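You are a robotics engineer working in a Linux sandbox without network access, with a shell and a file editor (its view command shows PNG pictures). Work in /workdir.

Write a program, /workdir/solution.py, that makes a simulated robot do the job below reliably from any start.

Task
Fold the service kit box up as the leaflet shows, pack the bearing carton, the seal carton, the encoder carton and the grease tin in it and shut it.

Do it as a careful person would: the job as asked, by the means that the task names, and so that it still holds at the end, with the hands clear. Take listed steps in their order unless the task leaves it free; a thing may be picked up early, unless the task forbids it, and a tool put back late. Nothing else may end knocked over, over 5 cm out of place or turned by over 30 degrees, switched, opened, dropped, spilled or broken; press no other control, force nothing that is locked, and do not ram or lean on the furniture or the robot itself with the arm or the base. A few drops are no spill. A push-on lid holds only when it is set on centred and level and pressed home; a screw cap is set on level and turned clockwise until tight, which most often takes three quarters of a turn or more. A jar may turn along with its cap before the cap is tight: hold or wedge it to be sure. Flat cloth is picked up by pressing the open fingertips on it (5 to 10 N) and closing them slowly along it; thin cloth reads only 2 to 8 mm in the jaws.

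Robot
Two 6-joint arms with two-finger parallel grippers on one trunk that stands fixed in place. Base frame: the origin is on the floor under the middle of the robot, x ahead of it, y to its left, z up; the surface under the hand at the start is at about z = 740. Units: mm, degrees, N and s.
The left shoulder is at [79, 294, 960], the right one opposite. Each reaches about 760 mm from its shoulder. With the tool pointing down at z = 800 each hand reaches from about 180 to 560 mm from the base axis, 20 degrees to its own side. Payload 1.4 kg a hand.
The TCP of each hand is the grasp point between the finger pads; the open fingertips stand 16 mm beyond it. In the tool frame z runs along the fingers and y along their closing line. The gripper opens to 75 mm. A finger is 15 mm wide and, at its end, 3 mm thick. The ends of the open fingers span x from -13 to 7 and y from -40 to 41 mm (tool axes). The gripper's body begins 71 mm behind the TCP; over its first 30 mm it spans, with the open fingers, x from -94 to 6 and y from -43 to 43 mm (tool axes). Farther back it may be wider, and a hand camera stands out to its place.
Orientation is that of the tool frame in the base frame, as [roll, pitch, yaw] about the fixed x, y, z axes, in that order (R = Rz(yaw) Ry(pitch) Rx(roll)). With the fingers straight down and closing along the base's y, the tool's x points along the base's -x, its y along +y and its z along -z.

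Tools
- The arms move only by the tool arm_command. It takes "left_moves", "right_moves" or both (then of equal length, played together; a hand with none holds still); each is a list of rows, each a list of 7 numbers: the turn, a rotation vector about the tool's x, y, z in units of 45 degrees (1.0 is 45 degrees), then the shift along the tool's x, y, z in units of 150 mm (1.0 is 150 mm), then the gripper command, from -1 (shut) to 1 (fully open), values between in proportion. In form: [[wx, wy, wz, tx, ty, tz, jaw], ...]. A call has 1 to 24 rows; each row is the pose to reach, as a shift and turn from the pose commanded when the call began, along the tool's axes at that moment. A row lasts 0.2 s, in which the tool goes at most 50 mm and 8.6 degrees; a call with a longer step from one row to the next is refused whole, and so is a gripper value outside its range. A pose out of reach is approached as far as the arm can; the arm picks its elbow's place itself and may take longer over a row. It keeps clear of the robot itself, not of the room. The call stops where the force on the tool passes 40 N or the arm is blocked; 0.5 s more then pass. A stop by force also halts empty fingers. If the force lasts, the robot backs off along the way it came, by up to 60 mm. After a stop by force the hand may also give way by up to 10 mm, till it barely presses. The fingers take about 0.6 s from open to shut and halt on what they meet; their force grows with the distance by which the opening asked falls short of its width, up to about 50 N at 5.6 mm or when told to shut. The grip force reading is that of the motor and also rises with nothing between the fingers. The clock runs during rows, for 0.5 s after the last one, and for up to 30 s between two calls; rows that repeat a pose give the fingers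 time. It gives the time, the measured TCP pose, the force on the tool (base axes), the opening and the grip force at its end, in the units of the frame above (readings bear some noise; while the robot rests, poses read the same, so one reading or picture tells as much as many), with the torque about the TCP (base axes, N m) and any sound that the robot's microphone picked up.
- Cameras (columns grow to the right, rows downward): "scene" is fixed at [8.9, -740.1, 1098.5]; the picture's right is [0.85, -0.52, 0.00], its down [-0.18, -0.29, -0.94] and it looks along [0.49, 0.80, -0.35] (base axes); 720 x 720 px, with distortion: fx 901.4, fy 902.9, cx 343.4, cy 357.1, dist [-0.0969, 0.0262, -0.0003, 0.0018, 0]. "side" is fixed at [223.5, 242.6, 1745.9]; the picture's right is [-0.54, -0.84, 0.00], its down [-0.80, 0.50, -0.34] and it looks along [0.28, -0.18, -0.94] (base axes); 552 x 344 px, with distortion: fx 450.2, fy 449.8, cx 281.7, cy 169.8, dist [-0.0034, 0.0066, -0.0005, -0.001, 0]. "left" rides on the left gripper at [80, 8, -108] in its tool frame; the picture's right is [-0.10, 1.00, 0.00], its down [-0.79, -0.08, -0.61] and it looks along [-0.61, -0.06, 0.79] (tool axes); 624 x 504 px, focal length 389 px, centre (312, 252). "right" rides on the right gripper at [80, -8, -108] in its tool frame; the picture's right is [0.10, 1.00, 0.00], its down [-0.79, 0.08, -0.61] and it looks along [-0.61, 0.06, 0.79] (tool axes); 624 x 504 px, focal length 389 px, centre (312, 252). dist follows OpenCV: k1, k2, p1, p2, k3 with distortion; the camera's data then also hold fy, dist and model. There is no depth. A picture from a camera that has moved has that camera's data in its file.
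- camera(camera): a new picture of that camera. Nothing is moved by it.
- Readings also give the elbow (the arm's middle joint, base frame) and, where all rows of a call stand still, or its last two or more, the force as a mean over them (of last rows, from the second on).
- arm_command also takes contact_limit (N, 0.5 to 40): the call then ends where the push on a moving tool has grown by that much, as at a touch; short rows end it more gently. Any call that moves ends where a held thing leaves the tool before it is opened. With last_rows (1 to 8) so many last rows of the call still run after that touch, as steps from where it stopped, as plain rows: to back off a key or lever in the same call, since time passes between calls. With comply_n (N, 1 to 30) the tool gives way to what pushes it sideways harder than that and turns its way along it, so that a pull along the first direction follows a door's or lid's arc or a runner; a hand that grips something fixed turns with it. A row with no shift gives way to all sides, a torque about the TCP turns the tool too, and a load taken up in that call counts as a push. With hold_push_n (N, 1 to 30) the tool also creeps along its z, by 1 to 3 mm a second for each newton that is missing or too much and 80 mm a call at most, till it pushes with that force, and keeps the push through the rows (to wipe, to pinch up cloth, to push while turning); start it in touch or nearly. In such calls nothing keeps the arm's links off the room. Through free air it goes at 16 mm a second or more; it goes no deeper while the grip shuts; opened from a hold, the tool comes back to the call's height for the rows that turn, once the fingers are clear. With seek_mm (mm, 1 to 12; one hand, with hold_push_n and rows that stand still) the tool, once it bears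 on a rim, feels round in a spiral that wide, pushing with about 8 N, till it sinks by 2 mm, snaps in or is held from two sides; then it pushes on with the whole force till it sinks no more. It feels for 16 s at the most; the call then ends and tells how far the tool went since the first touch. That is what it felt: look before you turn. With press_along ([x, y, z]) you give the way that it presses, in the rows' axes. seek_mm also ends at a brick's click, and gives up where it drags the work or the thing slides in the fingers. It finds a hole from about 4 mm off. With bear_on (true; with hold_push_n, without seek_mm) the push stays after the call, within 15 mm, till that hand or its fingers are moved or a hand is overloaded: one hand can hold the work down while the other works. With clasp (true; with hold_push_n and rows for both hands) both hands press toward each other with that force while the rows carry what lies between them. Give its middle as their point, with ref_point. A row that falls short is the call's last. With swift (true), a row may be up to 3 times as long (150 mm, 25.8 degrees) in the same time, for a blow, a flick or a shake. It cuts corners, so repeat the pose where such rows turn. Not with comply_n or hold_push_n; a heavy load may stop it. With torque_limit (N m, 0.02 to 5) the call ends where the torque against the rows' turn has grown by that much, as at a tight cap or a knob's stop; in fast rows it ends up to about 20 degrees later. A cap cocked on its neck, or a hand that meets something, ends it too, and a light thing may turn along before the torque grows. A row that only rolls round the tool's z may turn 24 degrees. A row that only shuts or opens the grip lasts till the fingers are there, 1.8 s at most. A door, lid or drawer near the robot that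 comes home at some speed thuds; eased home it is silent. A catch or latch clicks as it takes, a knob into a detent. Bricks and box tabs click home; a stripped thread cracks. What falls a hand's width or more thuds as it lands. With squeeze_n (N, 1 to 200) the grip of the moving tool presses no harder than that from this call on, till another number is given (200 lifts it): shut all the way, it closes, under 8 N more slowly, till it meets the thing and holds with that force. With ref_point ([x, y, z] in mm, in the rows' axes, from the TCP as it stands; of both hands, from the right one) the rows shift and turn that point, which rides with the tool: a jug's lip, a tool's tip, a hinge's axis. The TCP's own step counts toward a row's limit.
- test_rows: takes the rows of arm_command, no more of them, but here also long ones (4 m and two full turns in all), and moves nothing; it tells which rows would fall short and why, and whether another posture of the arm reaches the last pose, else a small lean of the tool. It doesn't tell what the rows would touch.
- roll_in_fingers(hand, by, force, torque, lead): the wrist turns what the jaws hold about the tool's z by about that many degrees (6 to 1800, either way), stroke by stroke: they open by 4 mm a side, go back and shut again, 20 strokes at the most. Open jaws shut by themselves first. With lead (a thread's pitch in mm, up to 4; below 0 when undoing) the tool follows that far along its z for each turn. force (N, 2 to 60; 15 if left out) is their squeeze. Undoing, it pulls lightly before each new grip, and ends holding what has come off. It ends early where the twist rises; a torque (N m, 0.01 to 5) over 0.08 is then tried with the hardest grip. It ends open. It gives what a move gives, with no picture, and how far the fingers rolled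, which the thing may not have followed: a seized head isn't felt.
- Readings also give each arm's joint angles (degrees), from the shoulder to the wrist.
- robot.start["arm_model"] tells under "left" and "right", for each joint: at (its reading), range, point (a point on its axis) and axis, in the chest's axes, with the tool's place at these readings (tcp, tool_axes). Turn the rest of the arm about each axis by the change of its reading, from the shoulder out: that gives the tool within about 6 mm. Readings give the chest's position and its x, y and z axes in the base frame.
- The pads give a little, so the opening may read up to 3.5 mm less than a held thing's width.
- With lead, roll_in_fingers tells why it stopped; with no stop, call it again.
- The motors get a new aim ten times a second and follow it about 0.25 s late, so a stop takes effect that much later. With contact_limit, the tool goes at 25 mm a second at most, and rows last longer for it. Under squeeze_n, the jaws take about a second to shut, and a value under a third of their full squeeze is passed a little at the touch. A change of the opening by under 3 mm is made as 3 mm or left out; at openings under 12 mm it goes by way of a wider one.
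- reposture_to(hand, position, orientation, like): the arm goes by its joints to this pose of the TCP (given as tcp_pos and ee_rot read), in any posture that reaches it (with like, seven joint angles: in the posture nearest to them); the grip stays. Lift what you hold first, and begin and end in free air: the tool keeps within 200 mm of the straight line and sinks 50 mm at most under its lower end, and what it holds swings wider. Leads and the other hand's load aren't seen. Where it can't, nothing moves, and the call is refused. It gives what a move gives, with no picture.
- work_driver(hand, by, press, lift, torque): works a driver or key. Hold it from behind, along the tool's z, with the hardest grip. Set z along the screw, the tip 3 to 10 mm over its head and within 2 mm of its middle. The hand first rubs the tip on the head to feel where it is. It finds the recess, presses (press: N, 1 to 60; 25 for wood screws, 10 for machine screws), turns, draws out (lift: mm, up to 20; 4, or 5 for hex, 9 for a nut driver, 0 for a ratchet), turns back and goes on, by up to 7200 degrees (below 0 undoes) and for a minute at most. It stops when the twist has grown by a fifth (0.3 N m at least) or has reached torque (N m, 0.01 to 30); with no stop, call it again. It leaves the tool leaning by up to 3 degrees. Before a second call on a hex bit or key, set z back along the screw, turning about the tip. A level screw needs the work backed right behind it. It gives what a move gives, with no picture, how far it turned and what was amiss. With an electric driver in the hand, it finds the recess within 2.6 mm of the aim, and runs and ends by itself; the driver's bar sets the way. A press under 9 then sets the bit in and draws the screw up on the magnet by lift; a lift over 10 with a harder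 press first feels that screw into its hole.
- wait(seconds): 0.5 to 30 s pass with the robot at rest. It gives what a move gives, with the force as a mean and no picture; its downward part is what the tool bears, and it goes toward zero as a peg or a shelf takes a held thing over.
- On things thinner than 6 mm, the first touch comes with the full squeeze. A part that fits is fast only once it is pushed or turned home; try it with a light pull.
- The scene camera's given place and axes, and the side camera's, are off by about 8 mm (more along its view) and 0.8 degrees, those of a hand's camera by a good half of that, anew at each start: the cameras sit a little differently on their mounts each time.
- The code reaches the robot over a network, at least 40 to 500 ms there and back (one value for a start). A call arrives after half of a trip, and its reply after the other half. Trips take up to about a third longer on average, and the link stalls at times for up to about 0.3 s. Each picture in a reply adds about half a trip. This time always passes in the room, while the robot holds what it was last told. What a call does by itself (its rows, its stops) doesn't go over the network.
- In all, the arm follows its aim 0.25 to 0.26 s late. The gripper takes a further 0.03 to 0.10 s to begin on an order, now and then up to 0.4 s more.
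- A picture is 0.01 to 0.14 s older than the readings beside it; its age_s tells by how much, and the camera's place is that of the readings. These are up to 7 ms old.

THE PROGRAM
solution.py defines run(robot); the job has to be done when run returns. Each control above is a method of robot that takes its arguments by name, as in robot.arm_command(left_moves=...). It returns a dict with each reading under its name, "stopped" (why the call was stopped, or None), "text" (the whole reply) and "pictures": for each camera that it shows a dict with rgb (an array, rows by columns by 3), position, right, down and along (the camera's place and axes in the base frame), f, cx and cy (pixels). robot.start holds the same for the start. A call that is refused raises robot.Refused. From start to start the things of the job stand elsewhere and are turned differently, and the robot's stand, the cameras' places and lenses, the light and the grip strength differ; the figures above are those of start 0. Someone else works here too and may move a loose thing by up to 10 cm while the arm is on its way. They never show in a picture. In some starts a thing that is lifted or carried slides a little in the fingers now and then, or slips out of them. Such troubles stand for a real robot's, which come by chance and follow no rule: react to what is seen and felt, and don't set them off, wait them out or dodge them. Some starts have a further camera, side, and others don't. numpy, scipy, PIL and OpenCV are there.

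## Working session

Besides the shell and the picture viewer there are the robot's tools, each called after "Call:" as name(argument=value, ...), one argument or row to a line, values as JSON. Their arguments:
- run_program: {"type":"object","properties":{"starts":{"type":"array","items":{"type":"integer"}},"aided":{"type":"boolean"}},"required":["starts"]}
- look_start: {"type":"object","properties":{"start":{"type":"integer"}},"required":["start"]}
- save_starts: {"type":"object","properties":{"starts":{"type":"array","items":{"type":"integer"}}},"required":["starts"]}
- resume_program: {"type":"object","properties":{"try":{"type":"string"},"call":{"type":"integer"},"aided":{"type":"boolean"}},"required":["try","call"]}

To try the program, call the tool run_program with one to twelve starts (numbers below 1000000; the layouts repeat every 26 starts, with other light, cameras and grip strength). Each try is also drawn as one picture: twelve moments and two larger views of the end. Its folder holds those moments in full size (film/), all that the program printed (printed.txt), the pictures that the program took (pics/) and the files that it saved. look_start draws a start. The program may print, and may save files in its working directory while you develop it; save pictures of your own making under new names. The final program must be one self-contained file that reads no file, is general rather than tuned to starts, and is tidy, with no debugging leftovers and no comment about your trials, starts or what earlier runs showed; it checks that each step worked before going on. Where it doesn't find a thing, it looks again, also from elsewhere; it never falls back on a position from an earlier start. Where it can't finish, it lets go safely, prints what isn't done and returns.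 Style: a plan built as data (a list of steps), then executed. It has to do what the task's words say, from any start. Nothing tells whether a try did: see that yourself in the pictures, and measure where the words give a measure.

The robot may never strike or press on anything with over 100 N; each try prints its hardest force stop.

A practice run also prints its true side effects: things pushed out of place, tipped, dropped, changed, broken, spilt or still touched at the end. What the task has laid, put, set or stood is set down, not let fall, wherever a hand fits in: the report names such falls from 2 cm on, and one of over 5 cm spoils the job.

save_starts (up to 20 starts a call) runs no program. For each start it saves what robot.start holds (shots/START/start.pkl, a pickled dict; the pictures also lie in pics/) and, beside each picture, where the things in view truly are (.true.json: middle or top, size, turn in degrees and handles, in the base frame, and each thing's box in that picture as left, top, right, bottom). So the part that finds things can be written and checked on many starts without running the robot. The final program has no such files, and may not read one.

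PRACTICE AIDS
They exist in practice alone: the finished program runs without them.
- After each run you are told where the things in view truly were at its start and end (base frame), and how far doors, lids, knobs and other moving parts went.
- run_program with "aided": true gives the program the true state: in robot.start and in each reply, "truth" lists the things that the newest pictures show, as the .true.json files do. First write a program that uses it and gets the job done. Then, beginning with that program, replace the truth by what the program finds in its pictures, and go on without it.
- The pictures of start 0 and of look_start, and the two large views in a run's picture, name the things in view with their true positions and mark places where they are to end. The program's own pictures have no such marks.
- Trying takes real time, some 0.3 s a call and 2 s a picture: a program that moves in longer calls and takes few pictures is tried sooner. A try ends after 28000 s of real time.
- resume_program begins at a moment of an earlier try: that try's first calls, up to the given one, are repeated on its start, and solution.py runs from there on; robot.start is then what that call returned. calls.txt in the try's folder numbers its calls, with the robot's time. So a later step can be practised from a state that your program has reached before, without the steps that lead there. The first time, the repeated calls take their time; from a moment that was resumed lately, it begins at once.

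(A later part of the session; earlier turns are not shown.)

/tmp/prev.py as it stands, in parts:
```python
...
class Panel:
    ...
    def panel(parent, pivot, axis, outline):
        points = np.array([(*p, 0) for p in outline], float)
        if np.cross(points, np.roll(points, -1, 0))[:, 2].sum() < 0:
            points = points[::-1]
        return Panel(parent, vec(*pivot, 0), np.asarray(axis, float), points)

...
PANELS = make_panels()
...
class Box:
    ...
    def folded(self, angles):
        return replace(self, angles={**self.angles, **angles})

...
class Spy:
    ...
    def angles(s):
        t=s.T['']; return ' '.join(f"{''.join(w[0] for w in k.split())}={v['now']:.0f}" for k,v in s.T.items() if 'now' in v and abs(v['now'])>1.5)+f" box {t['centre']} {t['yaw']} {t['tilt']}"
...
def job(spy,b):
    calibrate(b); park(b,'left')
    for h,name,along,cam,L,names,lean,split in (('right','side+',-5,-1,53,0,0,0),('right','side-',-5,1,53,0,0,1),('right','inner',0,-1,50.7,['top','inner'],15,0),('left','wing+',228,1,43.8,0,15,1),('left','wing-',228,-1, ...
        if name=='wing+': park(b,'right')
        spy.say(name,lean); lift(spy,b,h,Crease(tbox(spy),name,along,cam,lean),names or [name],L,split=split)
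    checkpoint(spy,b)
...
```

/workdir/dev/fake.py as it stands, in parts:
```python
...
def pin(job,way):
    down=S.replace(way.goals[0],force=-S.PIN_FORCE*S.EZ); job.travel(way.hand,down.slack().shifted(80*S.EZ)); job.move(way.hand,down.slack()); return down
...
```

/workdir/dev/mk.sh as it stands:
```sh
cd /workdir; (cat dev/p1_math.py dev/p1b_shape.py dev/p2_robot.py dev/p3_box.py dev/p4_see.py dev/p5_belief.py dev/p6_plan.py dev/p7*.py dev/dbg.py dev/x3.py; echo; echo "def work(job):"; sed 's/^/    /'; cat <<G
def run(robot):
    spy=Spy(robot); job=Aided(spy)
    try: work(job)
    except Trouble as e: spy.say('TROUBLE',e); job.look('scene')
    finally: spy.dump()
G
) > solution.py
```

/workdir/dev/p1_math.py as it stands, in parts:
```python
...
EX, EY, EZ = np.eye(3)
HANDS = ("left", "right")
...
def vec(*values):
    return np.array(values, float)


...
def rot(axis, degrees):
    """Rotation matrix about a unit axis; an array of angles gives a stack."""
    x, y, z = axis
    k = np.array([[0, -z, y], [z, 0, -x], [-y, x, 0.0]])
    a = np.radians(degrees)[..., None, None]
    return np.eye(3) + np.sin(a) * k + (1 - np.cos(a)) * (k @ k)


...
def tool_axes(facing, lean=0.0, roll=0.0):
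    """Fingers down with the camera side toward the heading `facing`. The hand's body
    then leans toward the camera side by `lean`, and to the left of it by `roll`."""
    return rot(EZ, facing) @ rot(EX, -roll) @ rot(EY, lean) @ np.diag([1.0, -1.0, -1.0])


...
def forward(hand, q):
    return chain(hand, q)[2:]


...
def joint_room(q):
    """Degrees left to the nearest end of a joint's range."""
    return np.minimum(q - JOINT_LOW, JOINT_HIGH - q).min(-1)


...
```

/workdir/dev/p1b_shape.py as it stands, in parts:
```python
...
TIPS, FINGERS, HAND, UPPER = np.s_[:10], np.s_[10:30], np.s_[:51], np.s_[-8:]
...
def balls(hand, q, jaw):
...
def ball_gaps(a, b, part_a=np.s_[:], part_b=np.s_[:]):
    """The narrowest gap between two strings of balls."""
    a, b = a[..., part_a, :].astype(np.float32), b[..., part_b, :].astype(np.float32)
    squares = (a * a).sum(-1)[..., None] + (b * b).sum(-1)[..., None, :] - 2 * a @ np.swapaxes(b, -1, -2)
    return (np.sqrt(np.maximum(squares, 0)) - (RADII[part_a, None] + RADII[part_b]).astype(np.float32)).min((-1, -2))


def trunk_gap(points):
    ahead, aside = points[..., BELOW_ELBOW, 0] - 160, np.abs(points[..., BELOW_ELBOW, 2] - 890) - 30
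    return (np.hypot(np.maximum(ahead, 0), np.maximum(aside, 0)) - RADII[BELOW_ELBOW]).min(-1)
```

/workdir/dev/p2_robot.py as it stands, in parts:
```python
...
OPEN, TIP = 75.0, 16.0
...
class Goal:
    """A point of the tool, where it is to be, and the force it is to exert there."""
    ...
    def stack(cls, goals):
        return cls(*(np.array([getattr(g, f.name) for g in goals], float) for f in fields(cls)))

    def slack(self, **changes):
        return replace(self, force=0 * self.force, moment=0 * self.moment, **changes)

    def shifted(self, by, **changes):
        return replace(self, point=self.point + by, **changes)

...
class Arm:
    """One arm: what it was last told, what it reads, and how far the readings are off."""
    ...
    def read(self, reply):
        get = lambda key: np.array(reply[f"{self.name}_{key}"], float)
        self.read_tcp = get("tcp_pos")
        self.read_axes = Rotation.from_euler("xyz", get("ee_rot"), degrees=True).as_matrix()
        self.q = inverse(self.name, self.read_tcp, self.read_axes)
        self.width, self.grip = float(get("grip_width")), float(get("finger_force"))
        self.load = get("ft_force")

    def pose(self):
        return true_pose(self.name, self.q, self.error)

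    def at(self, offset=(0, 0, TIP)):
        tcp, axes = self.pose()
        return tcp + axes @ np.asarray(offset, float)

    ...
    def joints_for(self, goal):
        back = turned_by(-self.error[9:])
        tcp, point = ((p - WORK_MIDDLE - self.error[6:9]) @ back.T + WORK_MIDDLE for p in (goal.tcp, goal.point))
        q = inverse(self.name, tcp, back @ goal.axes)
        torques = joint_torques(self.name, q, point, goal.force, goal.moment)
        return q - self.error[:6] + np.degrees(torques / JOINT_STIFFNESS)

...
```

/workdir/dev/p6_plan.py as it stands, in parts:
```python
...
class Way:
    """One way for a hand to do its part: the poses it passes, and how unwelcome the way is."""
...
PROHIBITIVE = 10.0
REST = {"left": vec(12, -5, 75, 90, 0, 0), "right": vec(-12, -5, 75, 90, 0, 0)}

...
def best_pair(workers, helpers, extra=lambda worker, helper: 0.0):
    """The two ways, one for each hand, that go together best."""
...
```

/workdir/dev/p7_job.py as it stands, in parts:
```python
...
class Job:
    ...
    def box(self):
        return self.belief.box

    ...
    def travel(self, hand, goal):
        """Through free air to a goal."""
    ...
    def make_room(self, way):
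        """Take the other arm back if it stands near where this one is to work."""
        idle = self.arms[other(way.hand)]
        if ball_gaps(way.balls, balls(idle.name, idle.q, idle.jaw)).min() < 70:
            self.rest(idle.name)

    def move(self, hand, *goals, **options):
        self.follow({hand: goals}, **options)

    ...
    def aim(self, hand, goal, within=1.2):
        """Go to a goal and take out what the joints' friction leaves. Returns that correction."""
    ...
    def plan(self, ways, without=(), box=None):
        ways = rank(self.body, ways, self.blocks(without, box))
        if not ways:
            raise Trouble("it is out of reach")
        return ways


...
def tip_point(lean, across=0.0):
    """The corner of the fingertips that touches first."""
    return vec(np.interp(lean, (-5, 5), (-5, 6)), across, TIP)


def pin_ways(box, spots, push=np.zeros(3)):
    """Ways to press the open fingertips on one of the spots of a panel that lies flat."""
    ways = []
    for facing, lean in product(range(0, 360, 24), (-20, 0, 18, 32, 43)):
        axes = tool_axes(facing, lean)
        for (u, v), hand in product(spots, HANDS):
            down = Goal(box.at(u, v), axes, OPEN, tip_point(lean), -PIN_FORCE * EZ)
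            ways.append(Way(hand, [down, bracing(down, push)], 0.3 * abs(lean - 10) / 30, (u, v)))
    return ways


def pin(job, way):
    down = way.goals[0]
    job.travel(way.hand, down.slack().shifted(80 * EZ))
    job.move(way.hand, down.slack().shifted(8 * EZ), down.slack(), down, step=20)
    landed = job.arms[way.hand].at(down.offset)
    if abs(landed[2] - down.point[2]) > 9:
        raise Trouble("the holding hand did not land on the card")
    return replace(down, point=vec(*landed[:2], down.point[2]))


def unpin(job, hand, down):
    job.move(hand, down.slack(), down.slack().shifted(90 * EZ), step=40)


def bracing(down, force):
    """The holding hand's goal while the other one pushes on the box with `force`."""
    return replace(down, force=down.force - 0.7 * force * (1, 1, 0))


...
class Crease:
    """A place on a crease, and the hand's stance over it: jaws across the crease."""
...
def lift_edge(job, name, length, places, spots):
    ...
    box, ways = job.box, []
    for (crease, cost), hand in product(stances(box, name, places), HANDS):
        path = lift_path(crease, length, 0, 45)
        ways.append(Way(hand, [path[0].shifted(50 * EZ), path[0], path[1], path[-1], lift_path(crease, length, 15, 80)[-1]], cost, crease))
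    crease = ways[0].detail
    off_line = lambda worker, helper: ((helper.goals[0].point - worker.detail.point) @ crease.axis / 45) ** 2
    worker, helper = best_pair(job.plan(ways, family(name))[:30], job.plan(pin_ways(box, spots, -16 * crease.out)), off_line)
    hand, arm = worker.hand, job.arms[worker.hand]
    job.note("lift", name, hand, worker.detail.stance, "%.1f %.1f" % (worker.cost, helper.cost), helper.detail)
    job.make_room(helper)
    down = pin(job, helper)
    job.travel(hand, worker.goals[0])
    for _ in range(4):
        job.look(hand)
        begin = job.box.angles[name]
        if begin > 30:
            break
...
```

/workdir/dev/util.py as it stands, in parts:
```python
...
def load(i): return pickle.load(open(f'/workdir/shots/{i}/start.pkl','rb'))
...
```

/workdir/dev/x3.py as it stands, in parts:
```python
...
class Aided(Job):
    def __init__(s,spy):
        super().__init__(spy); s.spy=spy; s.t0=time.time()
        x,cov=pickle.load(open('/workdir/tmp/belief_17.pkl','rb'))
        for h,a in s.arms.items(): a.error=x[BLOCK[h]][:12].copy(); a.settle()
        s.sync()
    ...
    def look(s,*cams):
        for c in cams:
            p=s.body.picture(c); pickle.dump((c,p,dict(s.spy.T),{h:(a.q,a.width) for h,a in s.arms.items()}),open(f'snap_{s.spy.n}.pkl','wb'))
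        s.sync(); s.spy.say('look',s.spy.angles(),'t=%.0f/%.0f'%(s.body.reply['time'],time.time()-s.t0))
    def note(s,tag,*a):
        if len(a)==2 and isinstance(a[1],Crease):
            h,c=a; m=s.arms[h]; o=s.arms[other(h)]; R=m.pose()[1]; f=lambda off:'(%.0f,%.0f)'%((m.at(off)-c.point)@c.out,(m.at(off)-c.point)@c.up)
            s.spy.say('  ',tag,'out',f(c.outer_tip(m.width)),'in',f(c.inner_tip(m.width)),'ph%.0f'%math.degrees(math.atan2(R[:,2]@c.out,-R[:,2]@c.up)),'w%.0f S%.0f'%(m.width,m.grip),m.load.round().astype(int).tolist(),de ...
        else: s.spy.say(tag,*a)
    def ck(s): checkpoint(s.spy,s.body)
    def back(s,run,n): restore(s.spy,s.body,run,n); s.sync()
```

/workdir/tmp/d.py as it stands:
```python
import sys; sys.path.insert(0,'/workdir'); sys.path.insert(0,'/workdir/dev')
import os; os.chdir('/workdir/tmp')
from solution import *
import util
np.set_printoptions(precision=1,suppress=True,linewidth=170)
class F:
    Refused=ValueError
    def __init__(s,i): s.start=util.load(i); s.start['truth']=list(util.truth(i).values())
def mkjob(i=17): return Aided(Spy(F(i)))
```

```bash
cd /workdir; cat > tmp/e.py <<'E'
exec(open('/workdir/tmp/d.py').read())
L=pickle.load(open('/workdir/runs/030_start17/log.pkl','rb')); job=mkjob()
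print(L[2][2]['text'][:900])
for f in (216,192,240):
  for F in (0,11,16,22):
    g=Goal(job.box.at(-65,20),tool_axes(f,32),OPEN,tip_point(32),-F*EZ); q=job.arms['left'].joints_for(g); P=balls('left',q,75)
    print(f,F,q,'%.0f %.0f'%(trunk_gap(P),ball_gaps(P,P,HAND,UPPER)),P[47],P[53],P[0])
E
OMP_NUM_THREADS=1 python3 tmp/e.py
```

```text
time: 7.0
left_tcp_pos: [312.0, -62.4, 763.6]
left_ee_rot: [-175.1, 30.7, 171.3]
left_ft_force: [0.9, -0.6, 0.5]
left_wrist_torque: [0.02, 0.03, 0.0]
left_grip_width: 74.9
left_finger_force: 0.2
left_joint angles: [58.7, 38.3, 0.0, 108.2, 8.8, 109.6, 44.3]
left_elbow: [155.9, 143.0, 1167.0]
left hand out of reach, approached as far as the arm can: row 6 (row 6: the arm would meet the robot's body; short by 13.0 mm and 2.0 degrees)
right_tcp_pos: [312.4, -356.1, 1125.0]
right_ee_rot: [-179.6, 23.0, 167.9]
right_ft_force: [0.3, -0.1, 1.3]
right_wrist_torque: [-0.04, 0.0, 0.0]
right_grip_width: 74.9
right_finger_force: 0.0
right_joint angles: [-12.3, -5.2, 0.0, 75.1, 87.1, 90.3, -0.2]
right_elbow: [56.1, -299.1, 1223.0]
left joints allow a turn about the tool's z of: [170.0, 0.0]
chest position: [-0.0, 0.0, 960.0]
chest axes: [[1.0, 0.0, 0.0], [0.0, 1.0, 0.0], [0.0, 0.0, 1.0]]
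216 0 [-60.4  51.3  81.6  49.2 -28.5 -99.8] 36 167 [ 209.2 -146.2  829.7] [ 280.4  -88.1 1001.8] [344.4 -94.4 750.7]
216 11 [-60.4  54.6  83.2  48.8 -25.2 -99.8] 45 167 [ 197.1 -136.   804.2] [279.4 -86.2 971.6] [324.8 -80.3 715.7]
216 16 [-60.4  56.1  84.   48.6 -23.7 -99.8] 52 167 [ 191.5 -130.9  793.2] [278.5 -84.7 958.1] [315.4 -73.2 700.7]
216 22 [-60.4  57.9  84.8  48.3 -21.9 -99.9] 61 167 [ 184.7 -124.4  780.4] [277.2 -82.4 942. ] [303.7 -64.1 683.4]
192 0 [-60.1  43.6  96.7  27.1 -27.2 -71.6] 17 180 [183.2 -92.6 828.9] [ 261.5  -51.  1000.9] [ 329.5 -103.3  753.5]
192 11 [-60.1  46.9  98.5  27.9 -24.1 -71.6] 31 179 [168.  -76.2 807.2] [259.8 -48.  973. ] [306.2 -83.  717.2]
192 16 [-60.1  48.4  99.3  28.3 -22.7 -71.6] 40 179 [161.1 -68.4 798.2] [258.7 -46.  960.5] [295.  -72.9 702. ]
192 22 [-60.1  50.1 100.3  28.8 -20.9 -71.6] 50 179 [152.7 -58.9 788.3] [257.  -43.2 945.8] [281.3 -60.2 684.9]
240 0 [ -59.5   60.4   64.8   70.   -24.1 -125.8] 78 149 [ 255.2 -183.9  829.4] [ 305.9 -117.2  998.5] [354.6 -80.  748.6]
240 11 [ -59.5   63.6   66.3   68.4  -21.3 -125.8] 84 150 [ 247.3 -177.9  799.3] [ 305.2 -116.1  966.4] [339.8 -70.7 714.6]
240 16 [ -59.5   65.1   66.9   67.6  -20.1 -125.8] 90 151 [ 243.5 -174.6  786. ] [ 304.5 -115.   951.9] [332.6 -65.9 699.6]
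240 22 [ -59.5   66.9   67.7   66.8  -18.6 -125.9] 97 152 [ 238.6 -170.2  770.2] [ 303.4 -113.   934.6] [323.6 -59.5 682.1]
```

View /workdir/runs/030_start17/film.png

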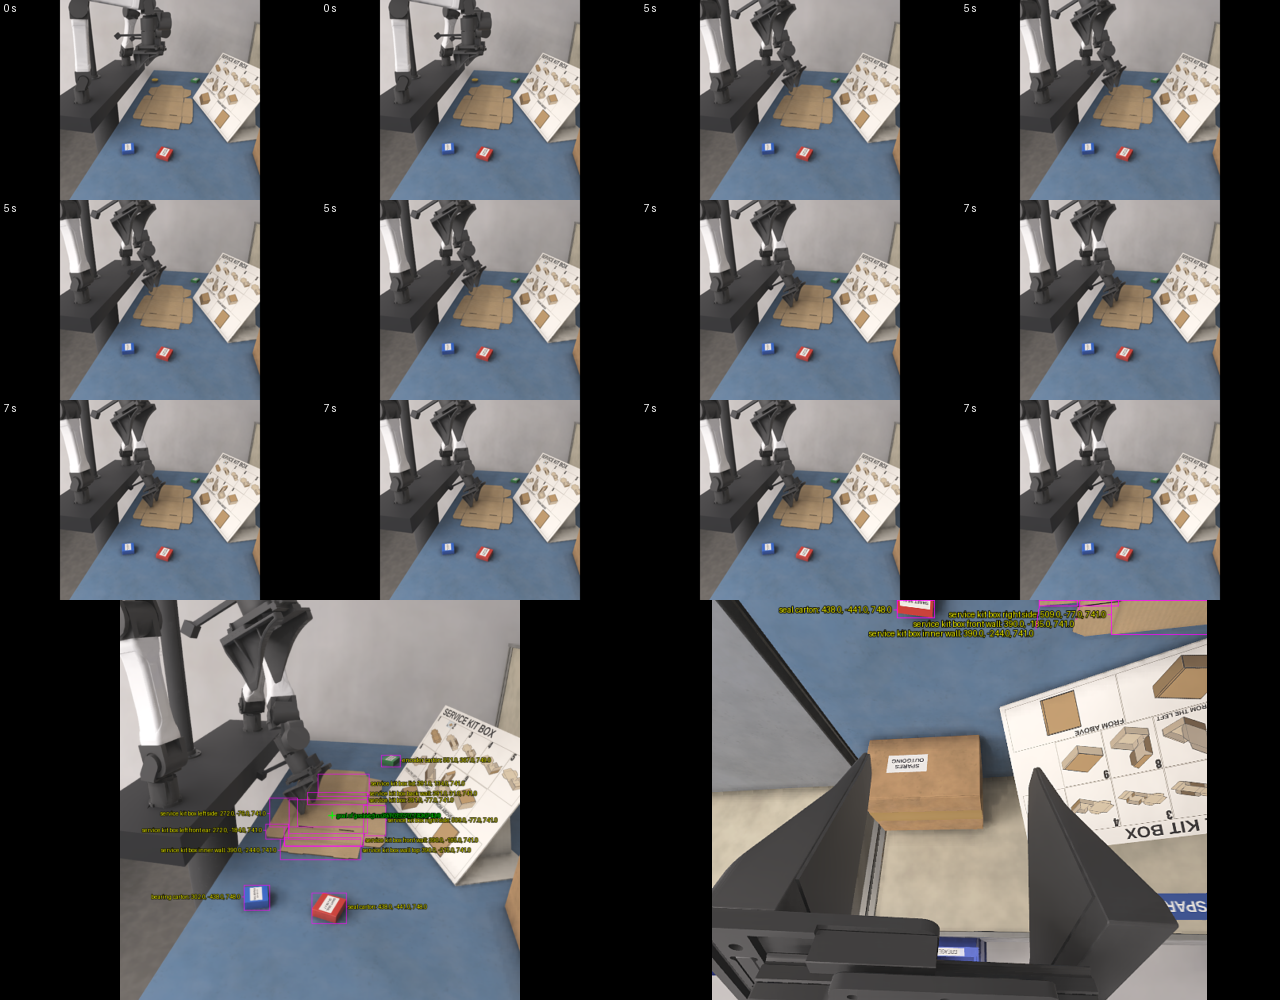

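```bash
cd /workdir; python3 - <<'E'
s=open('dev/p7_job.py').read()
s=s.replace("[down, bracing(down, push)], 0.3","[down, bracing(down, push), down.slack().shifted(75 * EZ)], 0.3")
s=s.replace("job.travel(way.hand, down.slack().shifted(80 * EZ))","job.travel(way.hand, way.goals[-1])")
s=s.replace("down.slack().shifted(90 * EZ), step=40","down.slack().shifted(75 * EZ), step=40")
open('dev/p7_job.py','w').write(s)
s=open('dev/p6_plan.py').read()
s=s.replace('vec(12, -5, 75, 90, 0, 0), "right": vec(-12, -5, 75, 90, 0, 0)','vec(5, 8, 88, 80, 0, 0), "right": vec(-5, 8, 88, 80, 0, 0)')
open('dev/p6_plan.py','w').write(s)
E
bash dev/mk.sh < tmp/body.txt; OMP_NUM_THREADS=1 python3 dev/fake.py 17
```

```text
0 lift side+ right (-60, -1, -25) 0.9 0.4 (-65, -55)
25 CHECKPOINT 25
25 fold side+ right (-55, 1, 15) 0.1
38 CHECKPOINT 38
38 lift side- left (60, 1, 30) 0.3 0.4 (65, -20)
62 CHECKPOINT 62
62 fold side- left (55, 1, 30) 0.3
75 CHECKPOINT 75
 9 s
```

Call:
run_program(
  starts=[17],
  aided=true,
)

```text
start 17: the program ran to its end; ended at 130 s after 64 calls; force stops 0; side effects: none; picture: runs/031_start17/film.png
truly, at the start (base frame, mm): service kit box middle [391.0, -77.0, 741.0], turned 0.0 degrees; bearing carton middle [302.0, -438.0, 748.0], turned 109.0 degrees; service kit box inside top [391.0, -75.0, 743.0], turned 0.0 degrees; seal carton middle [438.0, -441.0, 748.0], turned -105.0 degrees; encoder carton middle [551.0, 367.0, 749.0], turned 67.0 degrees; grease tin middle [265.0, 311.0, 749.0], turned 45.0 degrees; service kit box left back ear middle [273.0, 31.0, 741.0], turned to 0.0 degrees (shut 90.0, open 0.0); service kit box left lid wing middle [284.0, 138.0, 741.0], turned to 0.0 degrees (shut 90.0, open 0.0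); service kit box back wall middle [391.0, 31.0, 741.0], turned to -0.0 degrees (shut 90.0, open 0.0); service kit box left side middle [272.0, -76.0, 741.0], turned to 0.0 degrees (shut 90.0, open 0.0); service kit box lid middle [391.0, 134.0, 741.0], turned to 0.0 degrees (shut 90.0, open 0.0); service kit box left front ear middle [272.0, -184.0, 741.0], turned to -0.0 degrees (shut 90.0, open 0.0); service kit box front wall middle [390.0, -185.0, 741.0], turned to -0.0 degrees (shut 90.0, open 0.0); service kit box wall top middle [390.0, -215.0, 741.0], turned to -0.0 degrees (shut 90.0, open 0.0); service kit box inner wall middle [390.0, -244.0, 741.0], turned to -0.0 degrees (shut 90.0, open 0.0); service kit box lid flap middle [391.0, 233.0, 741.0], turned to 0.0 degrees (shut 90.0, open 0.0)
truly, at the end (base frame, mm): service kit box middle [392.0, -78.0, 741.0], turned 2.0 degrees; bearing carton middle [302.0, -438.0, 748.0], turned 109.0 degrees; service kit box inside top [392.0, -76.0, 743.0], turned 2.0 degrees; seal carton middle [438.0, -441.0, 748.0], turned -105.0 degrees; encoder carton middle [551.0, 367.0, 749.0], turned 67.0 degrees; grease tin middle [265.0, 311.0, 749.0], turned 45.0 degrees; service kit box left back ear middle [290.0, 26.0, 767.0], turned to -1.1 degrees (shut 90.0, open 0.0); service kit box left side middle [294.0, -81.0, 767.0], turned to 76.1 degrees (shut 90.0, open 0.0); service kit box back wall middle [389.0, 30.0, 742.0], turned to 0.1 degrees (shut 90.0, open 0.0); service kit box left lid wing middle [278.0, 133.0, 742.0], turned to 0.0 degrees (shut 90.0, open 0.0); service kit box left front ear middle [297.0, -189.0, 767.0], turned to -1.1 degrees (shut 90.0, open 0.0); service kit box lid middle [385.0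, 133.0, 742.0], turned to -0.1 degrees (shut 90.0, open 0.0); service kit box right back ear middle [486.0, 33.0, 767.0], turned to -0.2 degrees (shut 90.0, open 0.0); service kit box right side middle [490.0, -75.0, 768.0], turned to 77.5 degrees (shut 90.0, open 0.0); service kit box front wall middle [396.0, -186.0, 742.0], turned to 0.1 degrees (shut 90.0, open 0.0); service kit box wall top middle [397.0, -216.0, 742.0], turned to -0.0 degrees (shut 90.0, open 0.0)
truly, parts that move: service kit box left back ear turns from 90 (shut) to 0 (open) degrees: 0 at the start, -1.1 to 0.1 on the way, -1.1 at the end; service kit box left lid wing turns from 90 (shut) to 0 (open) degrees: 0 at the start, 0 to 0 on the way, 0 at the end; service kit box back wall turns from 90 (shut) to 0 (open) degrees: -0 at the start, -0 to 0.2 on the way, 0.1 at the end; service kit box left side turns from 90 (shut) to 0 (open) degrees: 0 at the start, 0 to 132.4 on the way, 76.1 at the end; service kit box lid turns from 90 (shut) to 0 (open) degrees: 0 at the start, -0.2 to 0 on the way, -0.1 at the end; service kit box left front ear turns from 90 (shut) to 0 (open) degrees: -0 at the start, -1.1 to -0 on the way, -1.1 at the end; service kit box front wall turns from 90 (shut) to 0 (open) degrees: -0 at the start, -0 to 0.1 on the way, 0.1 at the end; service kit box wall top turns from 90 (shut) to 0 (open) degrees: -0 at the start, -0 to -0 on the way, -0 at the end
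```

```bash
cd /workdir; cat $(ls -d runs/* | tail -1)/trace.txt | cut -c1-210
```

```text
0 lift side+ right (-60, -1, -25) 0.9 0.4 (-65, -55)
5 look  box [391.0, -77.0, 741.0] 0.0 0 t=14/9
8    touch out (55,-1) in (-19,5) ph-5 w75 S0 [6, -1, 4] 36mm 7° | [-4, 5, 26]  [391.0, -77.0, 741.0] 0.0
9    up out (37,23) in (-35,6) ph13 w75 S0 [14, -1, 0] 94mm 19° | [-9, 2, 19] rs=30 [391.0, -77.0, 741.0] 0.0
11 look rs=10 box [391.0, -77.0, 741.0] 0.0 0 t=24/14
13    touch out (49,0) in (-25,6) ph-4 w75 S0 [-4, 0, 1] 12mm 3° | [0, 1, 19] rs=10 [391.0, -77.0, 741.0] 0.0
14    up out (-8,24) in (-83,23) ph1 w75 S1 [4, 0, 8] 81mm 18° | [-8, 0, 18] rs=101 [391.0, -77.0, 741.0] 0.0
16 look rs=66 box [391.0, -77.0, 741.0] 0.0 0 t=31/18
17 CHECKPOINT 17
17 fold side+ right (-55, 1, 15) 0.2
20 look rs=66 box [391.0, -77.0, 741.0] 0.0 0 t=42/22
24    touch out (10,-1) in (-42,0) ph-1 w51 S2 [3, 0, 9] 33mm 3° | [1, 0, 0] rs=78 [391.0, -77.0, 741.0] 0.0
25    roll out (-1,-3) in (-43,-1) ph-2 w42 S10 [3, 1, 21] 67mm 8° | [0, 0, 0] rs=89 [391.0, -77.0, 741.0] 0.0
26    roll out (-12,7) in (-40,-0) ph15 w29 S5 [-2, -1, 21] 87mm 14° | [1, 0, 0] rs=134 [391.0, -77.0, 741.0] 0.0
27    roll out (-16,13) in (-40,-1) ph30 w28 S0 [-1, -1, 18] 99mm 18° | [0, 0, -1] rs=128 [391.0, -77.0, 741.0] 0.0
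29    roll out (-21,18) in (-41,-1) ph46 w28 S0 [1, -2, 13] 101mm 19° | [1, 0, 0] rs=133 [391.0, -77.0, 741.0] 0.0
31 look rs=78 box [392.0, -77.0, 741.0] 0.0 0 t=64/32
31 CHECKPOINT 31
31 lift side- right (-30, -1, 30) 0.3 0.4 (15, 55)
36 look rs=78 box [392.0, -77.0, 741.0] 0.0 0 t=82/42
40    touch out (59,-2) in (-15,5) ph-5 w75 S0 [-4, -1, 1] 18mm 4° | [-2, 1, 22] rs=78 [392.0, -77.0, 741.0] 0.0
41    up out (17,45) in (-57,36) ph7 w75 S0 [-10, -3, 6] 68mm 15° | [7, 1, 21] ls=64 rs=78 [394.0, -78.0, 741.0] 2.0
43 look ls=29 rs=78 box [394.0, -78.0, 741.0] 2.0 0 t=93/47
46    touch out (44,13) in (-30,16) ph-2 w75 S0 [-3, 1, 1] 18mm 4° | [-1, -1, 18] ls=32 rs=78 [394.0, -78.0, 741.0] 2.0
47    up out (-34,36) in (-109,45) ph-6 w75 S0 [-8, -1, 2] 31mm 6° | [3, 1, 21] ls=132 rs=78 [394.0, -78.0, 741.0] 2.0
49 look ls=67 rs=78 box [394.0, -78.0, 741.0] 2.0 0 t=101/51
50 CHECKPOINT 50
50 fold side- left (55, 1, 30) 0.5
53 look ls=67 rs=78 box [394.0, -78.0, 741.0] 2.0 0 t=108/54
56    touch out (15,-3) in (-36,-3) ph-1 w51 S1 [2, -1, 8] 50mm 9° | [-1, 1, -2] ls=77 rs=78 [392.0, -78.0, 741.0] 2.0
57    roll out (5,-6) in (-34,-5) ph-2 w39 S9 [-1, 0, 18] 84mm 15° | [-1, 1, -1] ls=90 rs=78 [392.0, -78.0, 741.0] 2.0
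58    roll out (-5,4) in (-30,-3) ph15 w26 S4 [-4, 1, 17] 64mm 10° | [0, 0, -1] ls=128 rs=78 [392.0, -78.0, 741.0] 2.0
59    roll out (-9,10) in (-31,-3) ph30 w26 S0 [-4, -1, 16] 61mm 9° | [-1, 0, -2] ls=124 rs=78 [392.0, -78.0, 741.0] 2.0
61    roll out (-15,16) in (-32,-2) ph45 w25 S0 [-3, -2, 13] 65mm 10° | [-1, 0, 0] ls=132 rs=78 [392.0, -78.0, 741.0] 2.0
63 look ls=76 rs=78 box [392.0, -78.0, 741.0] 2.0 0 t=129/63
63 CHECKPOINT 63
64 look ls=76 rs=78 box [392.0, -78.0, 741.0] 2.0 0 t=129/64
```

```bash
cd /workdir; cat > dev/p7b_twist.py <<'E'


# ------------------------------------------------ panels on upright creases

def twist_goal(box, name, grip, angle, jaw):
    """The fingers come down along the crease and lie on both faces of the panel."""
    along, radius, camera, lean = grip
    crease = Crease(box, name, along)
    down, ray = -np.sign(crease.axis[2]) * crease.axis, crease.ray(angle)
    axes = np.column_stack([camera * ray, camera * np.cross(down, ray), down]) @ rot(EY, -lean)
    return Goal(crease.point + radius * ray, axes, jaw, vec(0, 0, TIP))


def turn_in(job, name, along, radius, spots, end=141.0):
    """Pinch a panel and twist it in, while the other hand holds the box down."""
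    box, parent, ways = job.box, PANELS[name].parent, []
    begin = box.angles[name]
    for tilt, camera, lean in product((0, 8, 16), (1, -1), (-30, -15, 0, 15, 30)):
        grip, held = (along, radius, camera, lean), box.folded({parent: box.angles[parent] + tilt})
        goals = [twist_goal(held, name, grip, angle, 30 if angle < 90 else 3) for angle in (begin, 45, 80, 115, end)]
        goals += [goals[0].shifted(65 * EZ), goals[2].shifted(65 * EZ)]
        ways += [Way(hand, goals, tilt / 30 + abs(lean) / 60, (grip, tilt)) for hand in HANDS]
    afar = lambda worker, helper: np.linalg.norm(helper.goals[0].point - worker.goals[2].point) / 300
    worker, helper = best_pair(job.plan(ways, [name])[:20], job.plan(pin_ways(box, spots)), afar)
    hand, (grip, tilt) = worker.hand, worker.detail
    job.note("twist", name, hand, worker.detail, "%.1f %.1f" % (worker.cost, helper.cost), helper.detail)
    job.make_room(helper)
    down = pin(job, helper)
    job.travel(hand, worker.goals[-2])
    job.look(hand)
    box = job.box
    held = box.folded({parent: box.angles[parent] + tilt})
    at = lambda angle, jaw: twist_goal(held, name, grip, angle, jaw)
    astride = replace(at(begin, 30), point=twist_goal(box, name, grip, begin, 30).point)
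    shift = job.aim(hand, astride.shifted(34 * EZ))
    job.move(hand, astride.shifted(shift), step=15)
    job.move(hand, astride.shifted(shift, jaw=0), hold=3, squeeze_n=30)
    job.note("pinched", job.arms[hand].width, job.spy.angles())
    job.move(hand, *[at(angle, 0) for angle in np.linspace(begin, end, 19)], turn=8.4, hold=12)
    job.note("twisted", job.arms[hand].width, job.arms[hand].load.round(), job.spy.angles())
    job.move(hand, *[at(angle, 0) for angle in np.linspace(end, 80, 9)], turn=8.4)
    free = replace(at(77, 26), point=twist_goal(box, name, grip, 77, 26).point)
    job.move(hand, at(80, 26), free, free.shifted(65 * EZ))
    job.look(hand)
    unpin(job, helper.hand, down)


def turn_ear(job, name):
    across, end = (1 if name.endswith("+") else -1), (1 if name.startswith("back") else -1)
    turn_in(job, name, across * 119, 40, [(u, -end * v) for u in (-45, 0, 45) for v in (30, 110, 160)])
E
cat > tmp/body.txt <<'E'
job.back('031',63)
for n in ('front ear+','front ear-','back ear+','back ear-'):
    turn_ear(job,n); job.ck()
job.look('scene')
E
bash dev/mk.sh < tmp/body.txt; OMP_NUM_THREADS=1 python3 dev/fake.py 17 031 63
```

```text
63 twist front ear+ right ((119, 40, 1, 15), 16) 0.9 0.1 (45, 160)
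70 pinched 0.0 ls=76 rs=78 box [392.0, -78.0, 741.0] 2.0 0
72 twisted 0.0 [0. 0. 0.] ls=76 rs=78 box [392.0, -78.0, 741.0] 2.0 0
76 CHECKPOINT 76
76 twist front ear- right ((-119, 40, -1, 0), 0) 0.4 0.1 (-45, 160)
83 pinched 0.0 ls=76 rs=78 box [392.0, -78.0, 741.0] 2.0 0
85 twisted 0.0 [0. 0. 0.] ls=76 rs=78 box [392.0, -78.0, 741.0] 2.0 0
89 CHECKPOINT 89
89 twist back ear+ left ((119, 40, 1, 15), 16) 0.9 0.1 (45, -160)
96 pinched 0.0 ls=76 rs=78 box [392.0, -78.0, 741.0] 2.0 0
98 twisted 0.0 [ 0. -0. -0.] ls=76 rs=78 box [392.0, -78.0, 741.0] 2.0 0
102 CHECKPOINT 102
102 twist back ear- right ((-119, 40, -1, 0), 16) 0.6 2.4 (-45, -160)
110 pinched 0.0 ls=76 rs=78 box [392.0, -78.0, 741.0] 2.0 0
112 twisted 0.0 [0. 0. 0.] ls=76 rs=78 box [392.0, -78.0, 741.0] 2.0 0
116 CHECKPOINT 116
 6 s
```

Call:
resume_program(
  try="031_start17",
  call=63,
  aided=true,
)

```text
start 17: the program crashed; ended at 129 s after 0 calls; force stops 0; side effects: none; picture: runs/032_start17/film.png
truly, at the start (base frame, mm): service kit box middle [391.0, -77.0, 741.0], turned 0.0 degrees; bearing carton middle [302.0, -438.0, 748.0], turned 109.0 degrees; service kit box inside top [391.0, -75.0, 743.0], turned 0.0 degrees; seal carton middle [438.0, -441.0, 748.0], turned -105.0 degrees; encoder carton middle [551.0, 367.0, 749.0], turned 67.0 degrees; grease tin middle [265.0, 311.0, 749.0], turned 45.0 degrees; service kit box left back ear middle [273.0, 31.0, 741.0], turned to 0.0 degrees (shut 90.0, open 0.0); service kit box left lid wing middle [284.0, 138.0, 741.0], turned to 0.0 degrees (shut 90.0, open 0.0); service kit box back wall middle [391.0, 31.0, 741.0], turned to -0.0 degrees (shut 90.0, open 0.0); service kit box left side middle [272.0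, -76.0, 741.0], turned to 0.0 degrees (shut 90.0, open 0.0); service kit box lid middle [391.0, 134.0, 741.0], turned to 0.0 degrees (shut 90.0, open 0.0); service kit box left front ear middle [272.0, -184.0, 741.0], turned to -0.0 degrees (shut 90.0, open 0.0); service kit box front wall middle [390.0, -185.0, 741.0], turned to -0.0 degrees (shut 90.0, open 0.0); service kit box wall top middle [390.0, -215.0, 741.0], turned to -0.0 degrees (shut 90.0, open 0.0); service kit box inner wall middle [390.0, -244.0, 741.0], turned to -0.0 degrees (shut 90.0, open 0.0); service kit box lid flap middle [391.0, 233.0, 741.0], turned to 0.0 degrees (shut 90.0, open 0.0)
truly, at the end (base frame, mm): service kit box middle [392.0, -78.0, 741.0], turned 2.0 degrees; bearing carton middle [302.0, -438.0, 748.0], turned 109.0 degrees; service kit box inside top [392.0, -76.0, 743.0], turned 2.0 degrees; seal carton middle [438.0, -441.0, 748.0], turned -105.0 degrees; encoder carton middle [551.0, 367.0, 749.0], turned 67.0 degrees; grease tin middle [265.0, 311.0, 749.0], turned 45.0 degrees; service kit box left back ear middle [290.0, 26.0, 767.0], turned to -1.1 degrees (shut 90.0, open 0.0); service kit box left side middle [294.0, -81.0, 767.0], turned to 76.1 degrees (shut 90.0, open 0.0); service kit box back wall middle [389.0, 30.0, 742.0], turned to 0.1 degrees (shut 90.0, open 0.0); service kit box left lid wing middle [278.0, 133.0, 742.0], turned to 0.0 degrees (shut 90.0, open 0.0); service kit box left front ear middle [297.0, -189.0, 767.0], turned to -1.1 degrees (shut 90.0, open 0.0); service kit box lid middle [385.0, 133.0, 742.0], turned to -0.1 degrees (shut 90.0, open 0.0); service kit box right back ear middle [486.0, 33.0, 767.0], turned to -0.2 degrees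 (shut 90.0, open 0.0); service kit box right side middle [490.0, -75.0, 768.0], turned to 77.5 degrees (shut 90.0, open 0.0); service kit box front wall middle [396.0, -186.0, 742.0], turned to 0.1 degrees (shut 90.0, open 0.0); service kit box wall top middle [397.0, -216.0, 742.0], turned to -0.0 degrees (shut 90.0, open 0.0)
truly, parts that move: service kit box left back ear turns from 90 (shut) to 0 (open) degrees: 0 at the start, -1.1 to 0.1 on the way, -1.1 at the end; service kit box left lid wing turns from 90 (shut) to 0 (open) degrees: 0 at the start, 0 to 0 on the way, 0 at the end; service kit box back wall turns from 90 (shut) to 0 (open) degrees: -0 at the start, -0 to 0.2 on the way, 0.1 at the end; service kit box left side turns from 90 (shut) to 0 (open) degrees: 0 at the start, 0 to 132.4 on the way, 76.1 at the end; service kit box lid turns from 90 (shut) to 0 (open) degrees: 0 at the start, -0.2 to 0 on the way, -0.1 at the end; service kit box left front ear turns from 90 (shut) to 0 (open) degrees: -0 at the start, -1.1 to -0 on the way, -1.1 at the end; service kit box front wall turns from 90 (shut) to 0 (open) degrees: -0 at the start, -0 to 0.1 on the way, 0.1 at the end; service kit box wall top turns from 90 (shut) to 0 (open) degrees: -0 at the start, -0 to -0 on the way, -0 at the end
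Traceback (most recent call last):
  File "solution.py", line 1216, in run
    spy=Spy(robot); job=Aided(spy)
                        ~~~~~^^^^^
  File "solution.py", line 1187, in __init__
    super().__init__(spy); s.spy=spy; s.t0=time.time()
    ~~~~~~~~~~~~~~~~^^^^^
  File "solution.py", line 854, in __init__
    self.belief = Belief(self.body)
                  ~~~~~~^^^^^^^^^^^
  File "solution.py", line 620, in __init__
    c = Camera.of(body.robot.start["pictures"][h])
                  ~~~~~~~~~~~~~~~~~~~~~~~~~~~~^^^
KeyError: 'right'
```

```bash
cd /workdir; cat $(ls -d runs/* | tail -1)/trace.txt | cut -c1-210
```

```text
(no output)
```

```bash
cd /workdir; python3 - <<'E'
s=open('dev/x3.py').read()
s=s.replace("""        super().__init__(spy); s.spy=spy;""","""        if not {'left','right'}<=set(spy.start.get('pictures') or {}): spy.start=pickle.load(open('/workdir/shots/17/start.pkl','rb'))
        super().__init__(spy); s.spy=spy;""")
open('dev/x3.py','w').write(s)
E
bash dev/mk.sh < tmp/body.txt
```

```text
(no output)
```

Call:
resume_program(
  try="031_start17",
  call=63,
  aided=true,
)

```text
start 17: the program ran to its end; ended at 226 s after 46 calls; force stops 0; side effects: sk box front is still touched; picture: runs/033_start17/film.png
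truly, at the start (base frame, mm): service kit box middle [391.0, -77.0, 741.0], turned 0.0 degrees; bearing carton middle [302.0, -438.0, 748.0], turned 109.0 degrees; service kit box inside top [391.0, -75.0, 743.0], turned 0.0 degrees; seal carton middle [438.0, -441.0, 748.0], turned -105.0 degrees; encoder carton middle [551.0, 367.0, 749.0], turned 67.0 degrees; grease tin middle [265.0, 311.0, 749.0], turned 45.0 degrees; service kit box left back ear middle [273.0, 31.0, 741.0], turned to 0.0 degrees (shut 90.0, open 0.0); service kit box left lid wing middle [284.0, 138.0, 741.0], turned to 0.0 degrees (shut 90.0, open 0.0); service kit box back wall middle [391.0, 31.0, 741.0], turned to -0.0 degrees (shut 90.0, open 0.0); service kit box left side middle [272.0, -76.0, 741.0], turned to 0.0 degrees (shut 90.0, open 0.0); service kit box lid middle [391.0, 134.0, 741.0], turned to 0.0 degrees (shut 90.0, open 0.0); service kit box left front ear middle [272.0, -184.0, 741.0], turned to -0.0 degrees (shut 90.0, open 0.0); service kit box front wall middle [390.0, -185.0, 741.0], turned to -0.0 degrees (shut 90.0, open 0.0); service kit box wall top middle [390.0, -215.0, 741.0], turned to -0.0 degrees (shut 90.0, open 0.0); service kit box inner wall middle [390.0, -244.0, 741.0], turned to -0.0 degrees (shut 90.0, open 0.0); service kit box lid flap middle [391.0, 233.0, 741.0], turned to 0.0 degrees (shut 90.0, open 0.0)
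truly, at the end (base frame, mm): service kit box middle [392.0, -78.0, 742.0], turned 2.0 degrees; bearing carton middle [302.0, -438.0, 748.0], turned 109.0 degrees; service kit box inside top [392.0, -76.0, 743.0], turned 2.0 degrees; seal carton middle [438.0, -441.0, 748.0], turned -105.0 degrees; encoder carton middle [551.0, 367.0, 749.0], turned 67.0 degrees; grease tin middle [265.0, 311.0, 749.0], turned 45.0 degrees; service kit box inner wall middle [398.0, -246.0, 742.0], turned to -0.5 degrees (shut 90.0, open 0.0); service kit box wall top middle [397.0, -216.0, 742.0], turned to 0.5 degrees (shut 90.0, open 0.0); service kit box front wall middle [396.0, -186.0, 741.0], turned to -0.0 degrees (shut 90.0, open 0.0); service kit box left front ear middle [325.0, -164.0, 774.0], turned to 78.9 degrees (shut 90.0, open 0.0); service kit box right front ear middle [464.0, -159.0, 773.0], turned to 79.1 degrees (shut 90.0, open 0.0); service kit box left side middle [294.0, -81.0, 767.0], turned to 75.7 degrees (shut 90.0, open 0.0); service kit box right side middle [489.0, -75.0, 768.0], turned to 78.2 degrees (shut 90.0, open 0.0); service kit box left back ear middle [290.0, 26.0, 767.0], turned to -1.1 degrees (shut 90.0, open 0.0); service kit box right back ear middle [458.0, 8.0, 773.0], turned to 79.3 degrees (shut 90.0, open 0.0); service kit box back wall middle [388.0, 30.0, 742.0], turned to -0.0 degrees (shut 90.0, open 0.0)
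truly, parts that move: service kit box left back ear turns from 90 (shut) to 0 (open) degrees: 0 at the start, -1.1 to 0 on the way, -1.1 at the end; service kit box left lid wing turns from 90 (shut) to 0 (open) degrees: 0 at the start, 0 to 0.1 on the way, 0.1 at the end; service kit box back wall turns from 90 (shut) to 0 (open) degrees: -0 at the start, -1.5 to 0.4 on the way, -0 at the end; service kit box left side turns from 90 (shut) to 0 (open) degrees: 0 at the start, 0 to 76.1 on the way, 75.7 at the end; service kit box lid turns from 90 (shut) to 0 (open) degrees: 0 at the start, -0.1 to 1.2 on the way, 0 at the end; service kit box left front ear turns from 90 (shut) to 0 (open) degrees: -0 at the start, -1.1 to 139.6 on the way, 78.9 at the end; service kit box front wall turns from 90 (shut) to 0 (open) degrees: -0 at the start, -1.5 to 0.4 on the way, -0 at the end; service kit box wall top turns from 90 (shut) to 0 (open) degrees: -0 at the start, -0 to 1.4 on the way, 0.5 at the end
```

```bash
cd /workdir; cat $(ls -d runs/* | tail -1)/trace.txt | cut -c1-210; head -3 $(ls -d runs/* | tail -1)/calls.txt
```

```text
63 twist front ear+ right ((119, 40, 1, 15), 16) 0.9 0.1 (45, 160)
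67 look ls=76 rs=78 box [392.0, -78.0, 742.0] 2.0 0 t=138/4
72 pinched 2.6 ls=76 rs=92 box [392.0, -78.0, 742.0] 2.0 0
74 twisted 2.6 [ 0.  1. -0.] ls=76 rs=92 rfe=140 box [392.0, -78.0, 742.0] 2.0 0
77 look ls=76 rs=78 rfe=79 box [392.0, -78.0, 742.0] 2.0 0 t=157/14
78 CHECKPOINT 78
78 twist front ear- right ((-119, 40, -1, 0), 0) 0.4 0.1 (-45, 160)
82 look ls=76 rs=78 rfe=79 box [392.0, -78.0, 741.0] 2.0 0 t=167/19
85 pinched 2.2 ls=76 rs=78 rfe=79 box [392.0, -78.0, 741.0] 2.0 0
87 twisted 2.2 [ 1.  1. -1.] ls=75 lfe=140 rs=78 rfe=79 box [392.0, -78.0, 741.0] 2.0 0
90 look ls=76 lfe=79 rs=78 rfe=79 box [392.0, -78.0, 741.0] 2.0 0 t=184/28
91 CHECKPOINT 91
91 twist back ear+ left ((119, 40, 1, 15), 16) 0.9 0.1 (0, -160)
95 look ls=76 lfe=79 rs=78 rfe=79 box [392.0, -78.0, 741.0] 2.0 0 t=194/33
99 pinched 2.6 ls=76 lfe=79 rs=92 rfe=79 box [392.0, -78.0, 742.0] 2.0 0
101 twisted 2.6 [-1.  1.  0.] ls=76 lfe=79 rs=92 rfe=79 rbe=140 box [392.0, -78.0, 742.0] 2.0 0
104 look ls=76 lfe=79 rs=78 rfe=79 rbe=79 box [392.0, -78.0, 742.0] 2.0 0 t=211/45
105 CHECKPOINT 105
105 twist back ear- right ((-119, 40, -1, 0), 16) 0.7 3.1 (-45, -160)
108    ! stopped in row 13 (left hand): the arm was blocked (hand on something outside); the commanded pose is now the measured one
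108 TROUBLE stopped in row 13 (left hand): the arm was blocked (hand on something outside); the commanded pose is now the measured one
109 look ls=76 lfe=79 rs=78 rfe=79 rbe=79 box [392.0, -78.0, 742.0] 2.0 0 t=226/52
1 5.2 s arm_command
2 7.8 s arm_command
3 11.0 s arm_command
```

```bash
cd /workdir; cat > tmp/e.py <<'E'
exec(open('/workdir/tmp/d.py').read())
L=pickle.load(open('/workdir/runs/033_start17/log.pkl','rb')); job=mkjob(); job.back('033',105)
print(L[-2][2]['text'][:330])
box=job.box; name='back ear-'; ways=[]
for tilt, camera, lean in product((0, 16), (1, -1), (-30, 0, 30)):
    grip, held = (-119, 40, camera, lean), box.folded({'side-': box.angles['side-'] + tilt})
    G=Goal.stack([twist_goal(held, name, grip, angle, 3) for angle in (0,45,80,115,141)]); q=job.arms['left'].joints_for(G); P=balls('left',q,G.jaw)
    print(tilt,camera,lean,q[:,5].round(),joint_room(q).round(),trunk_gap(P).round())
a=Arm('left',L[-2][2]); a.error=job.arms['left'].error; tcp,ax=a.pose()
g=Goal(a.at(),ax,75,force=-22*EZ); q=a.joints_for(g); print(a.q,q-a.q,np.linalg.norm(forward('left',q)[0]-a.read_tcp))
E
OMP_NUM_THREADS=1 python3 tmp/e.py; grep -h "blocked" runs/*/trace.txt | wc -l
```

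```text
time: 225.6
left_tcp_pos: [338.3, -247.5, 763.3]
left_ee_rot: [-175.0, 42.9, 170.8]
left_ft_force: [-1.5, 6.0, 0.8]
left_wrist_torque: [-0.06, -0.07, 0.07]
left_grip_width: 74.9
left_finger_force: 0.0
left_joint angles: [68.9, 74.4, 0.0, 41.3, 34.5, 122.7, 48.7]
left_elbow: [159.0, 44.0, 1031.0]
right_tcp_pos: [339.9, -324.6, 10
0 1 -30 [ 14.  54.  97. 144. 175.] [ 20.  44.  21. -26. -57.] [ 57.   2. -25. -21.  -7.]
0 1 0 [ 27.  72. 107. 142. 169.] [ 61.  46.  11. -24. -51.] [55. 40. 43. 41. 40.]
0 1 30 [ 38.  88. 121. 148. 166.] [ 31.  30.  -3. -30. -48.] [51. 73. 89. 86. 71.]
0 -1 -30 [-130.  -77.  -49.  -27.  -12.] [-12.  41.  31.   2. -15.] [ 34.  94. 103.  98.  80.]
0 -1 0 [-144.  -94.  -61.  -31.   -9.] [-26.  24.  57.  51.  49.] [52. 43. 29. 29. 39.]
0 -1 30 [-163. -115.  -69.  -29.   -4.] [-45.   3.  49.  47.  46.] [47. 24. 10. 13. 26.]
16 1 -30 [ 25.  64. 103. 144. 174.] [ 10.  38.  15. -26. -56.] [91. 46. 18. 23. 40.]
16 1 0 [ 34.  79. 114. 149. 176.] [ 47.  39.   4. -31. -58.] [90. 73. 76. 74. 73.]
16 1 30 [ 40.  95. 130. 159. 177.] [ 45.  23. -12. -41. -59.] [ 88. 115. 125. 122. 112.]
16 -1 -30 [-128.  -73.  -42.  -18.   -3.] [-10.  44.   8. -22. -27.] [ 88. 147. 156. 131. 114.]
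16 -1 0 [-136.  -88.  -55.  -25.   -4.] [-18.  30.  42.  36.  34.] [87. 90. 75. 75. 85.]
16 -1 30 [-150. -104.  -64.  -29.   -5.] [-32.  14.  54.  59.  57.] [88. 47. 14. 18. 45.]
[-68.9  74.4  41.3  34.5 -32.8 -48.8] [ 0.   9.2  5.2  5.2  8.9 -0.1] 156.89993045284106
16
```

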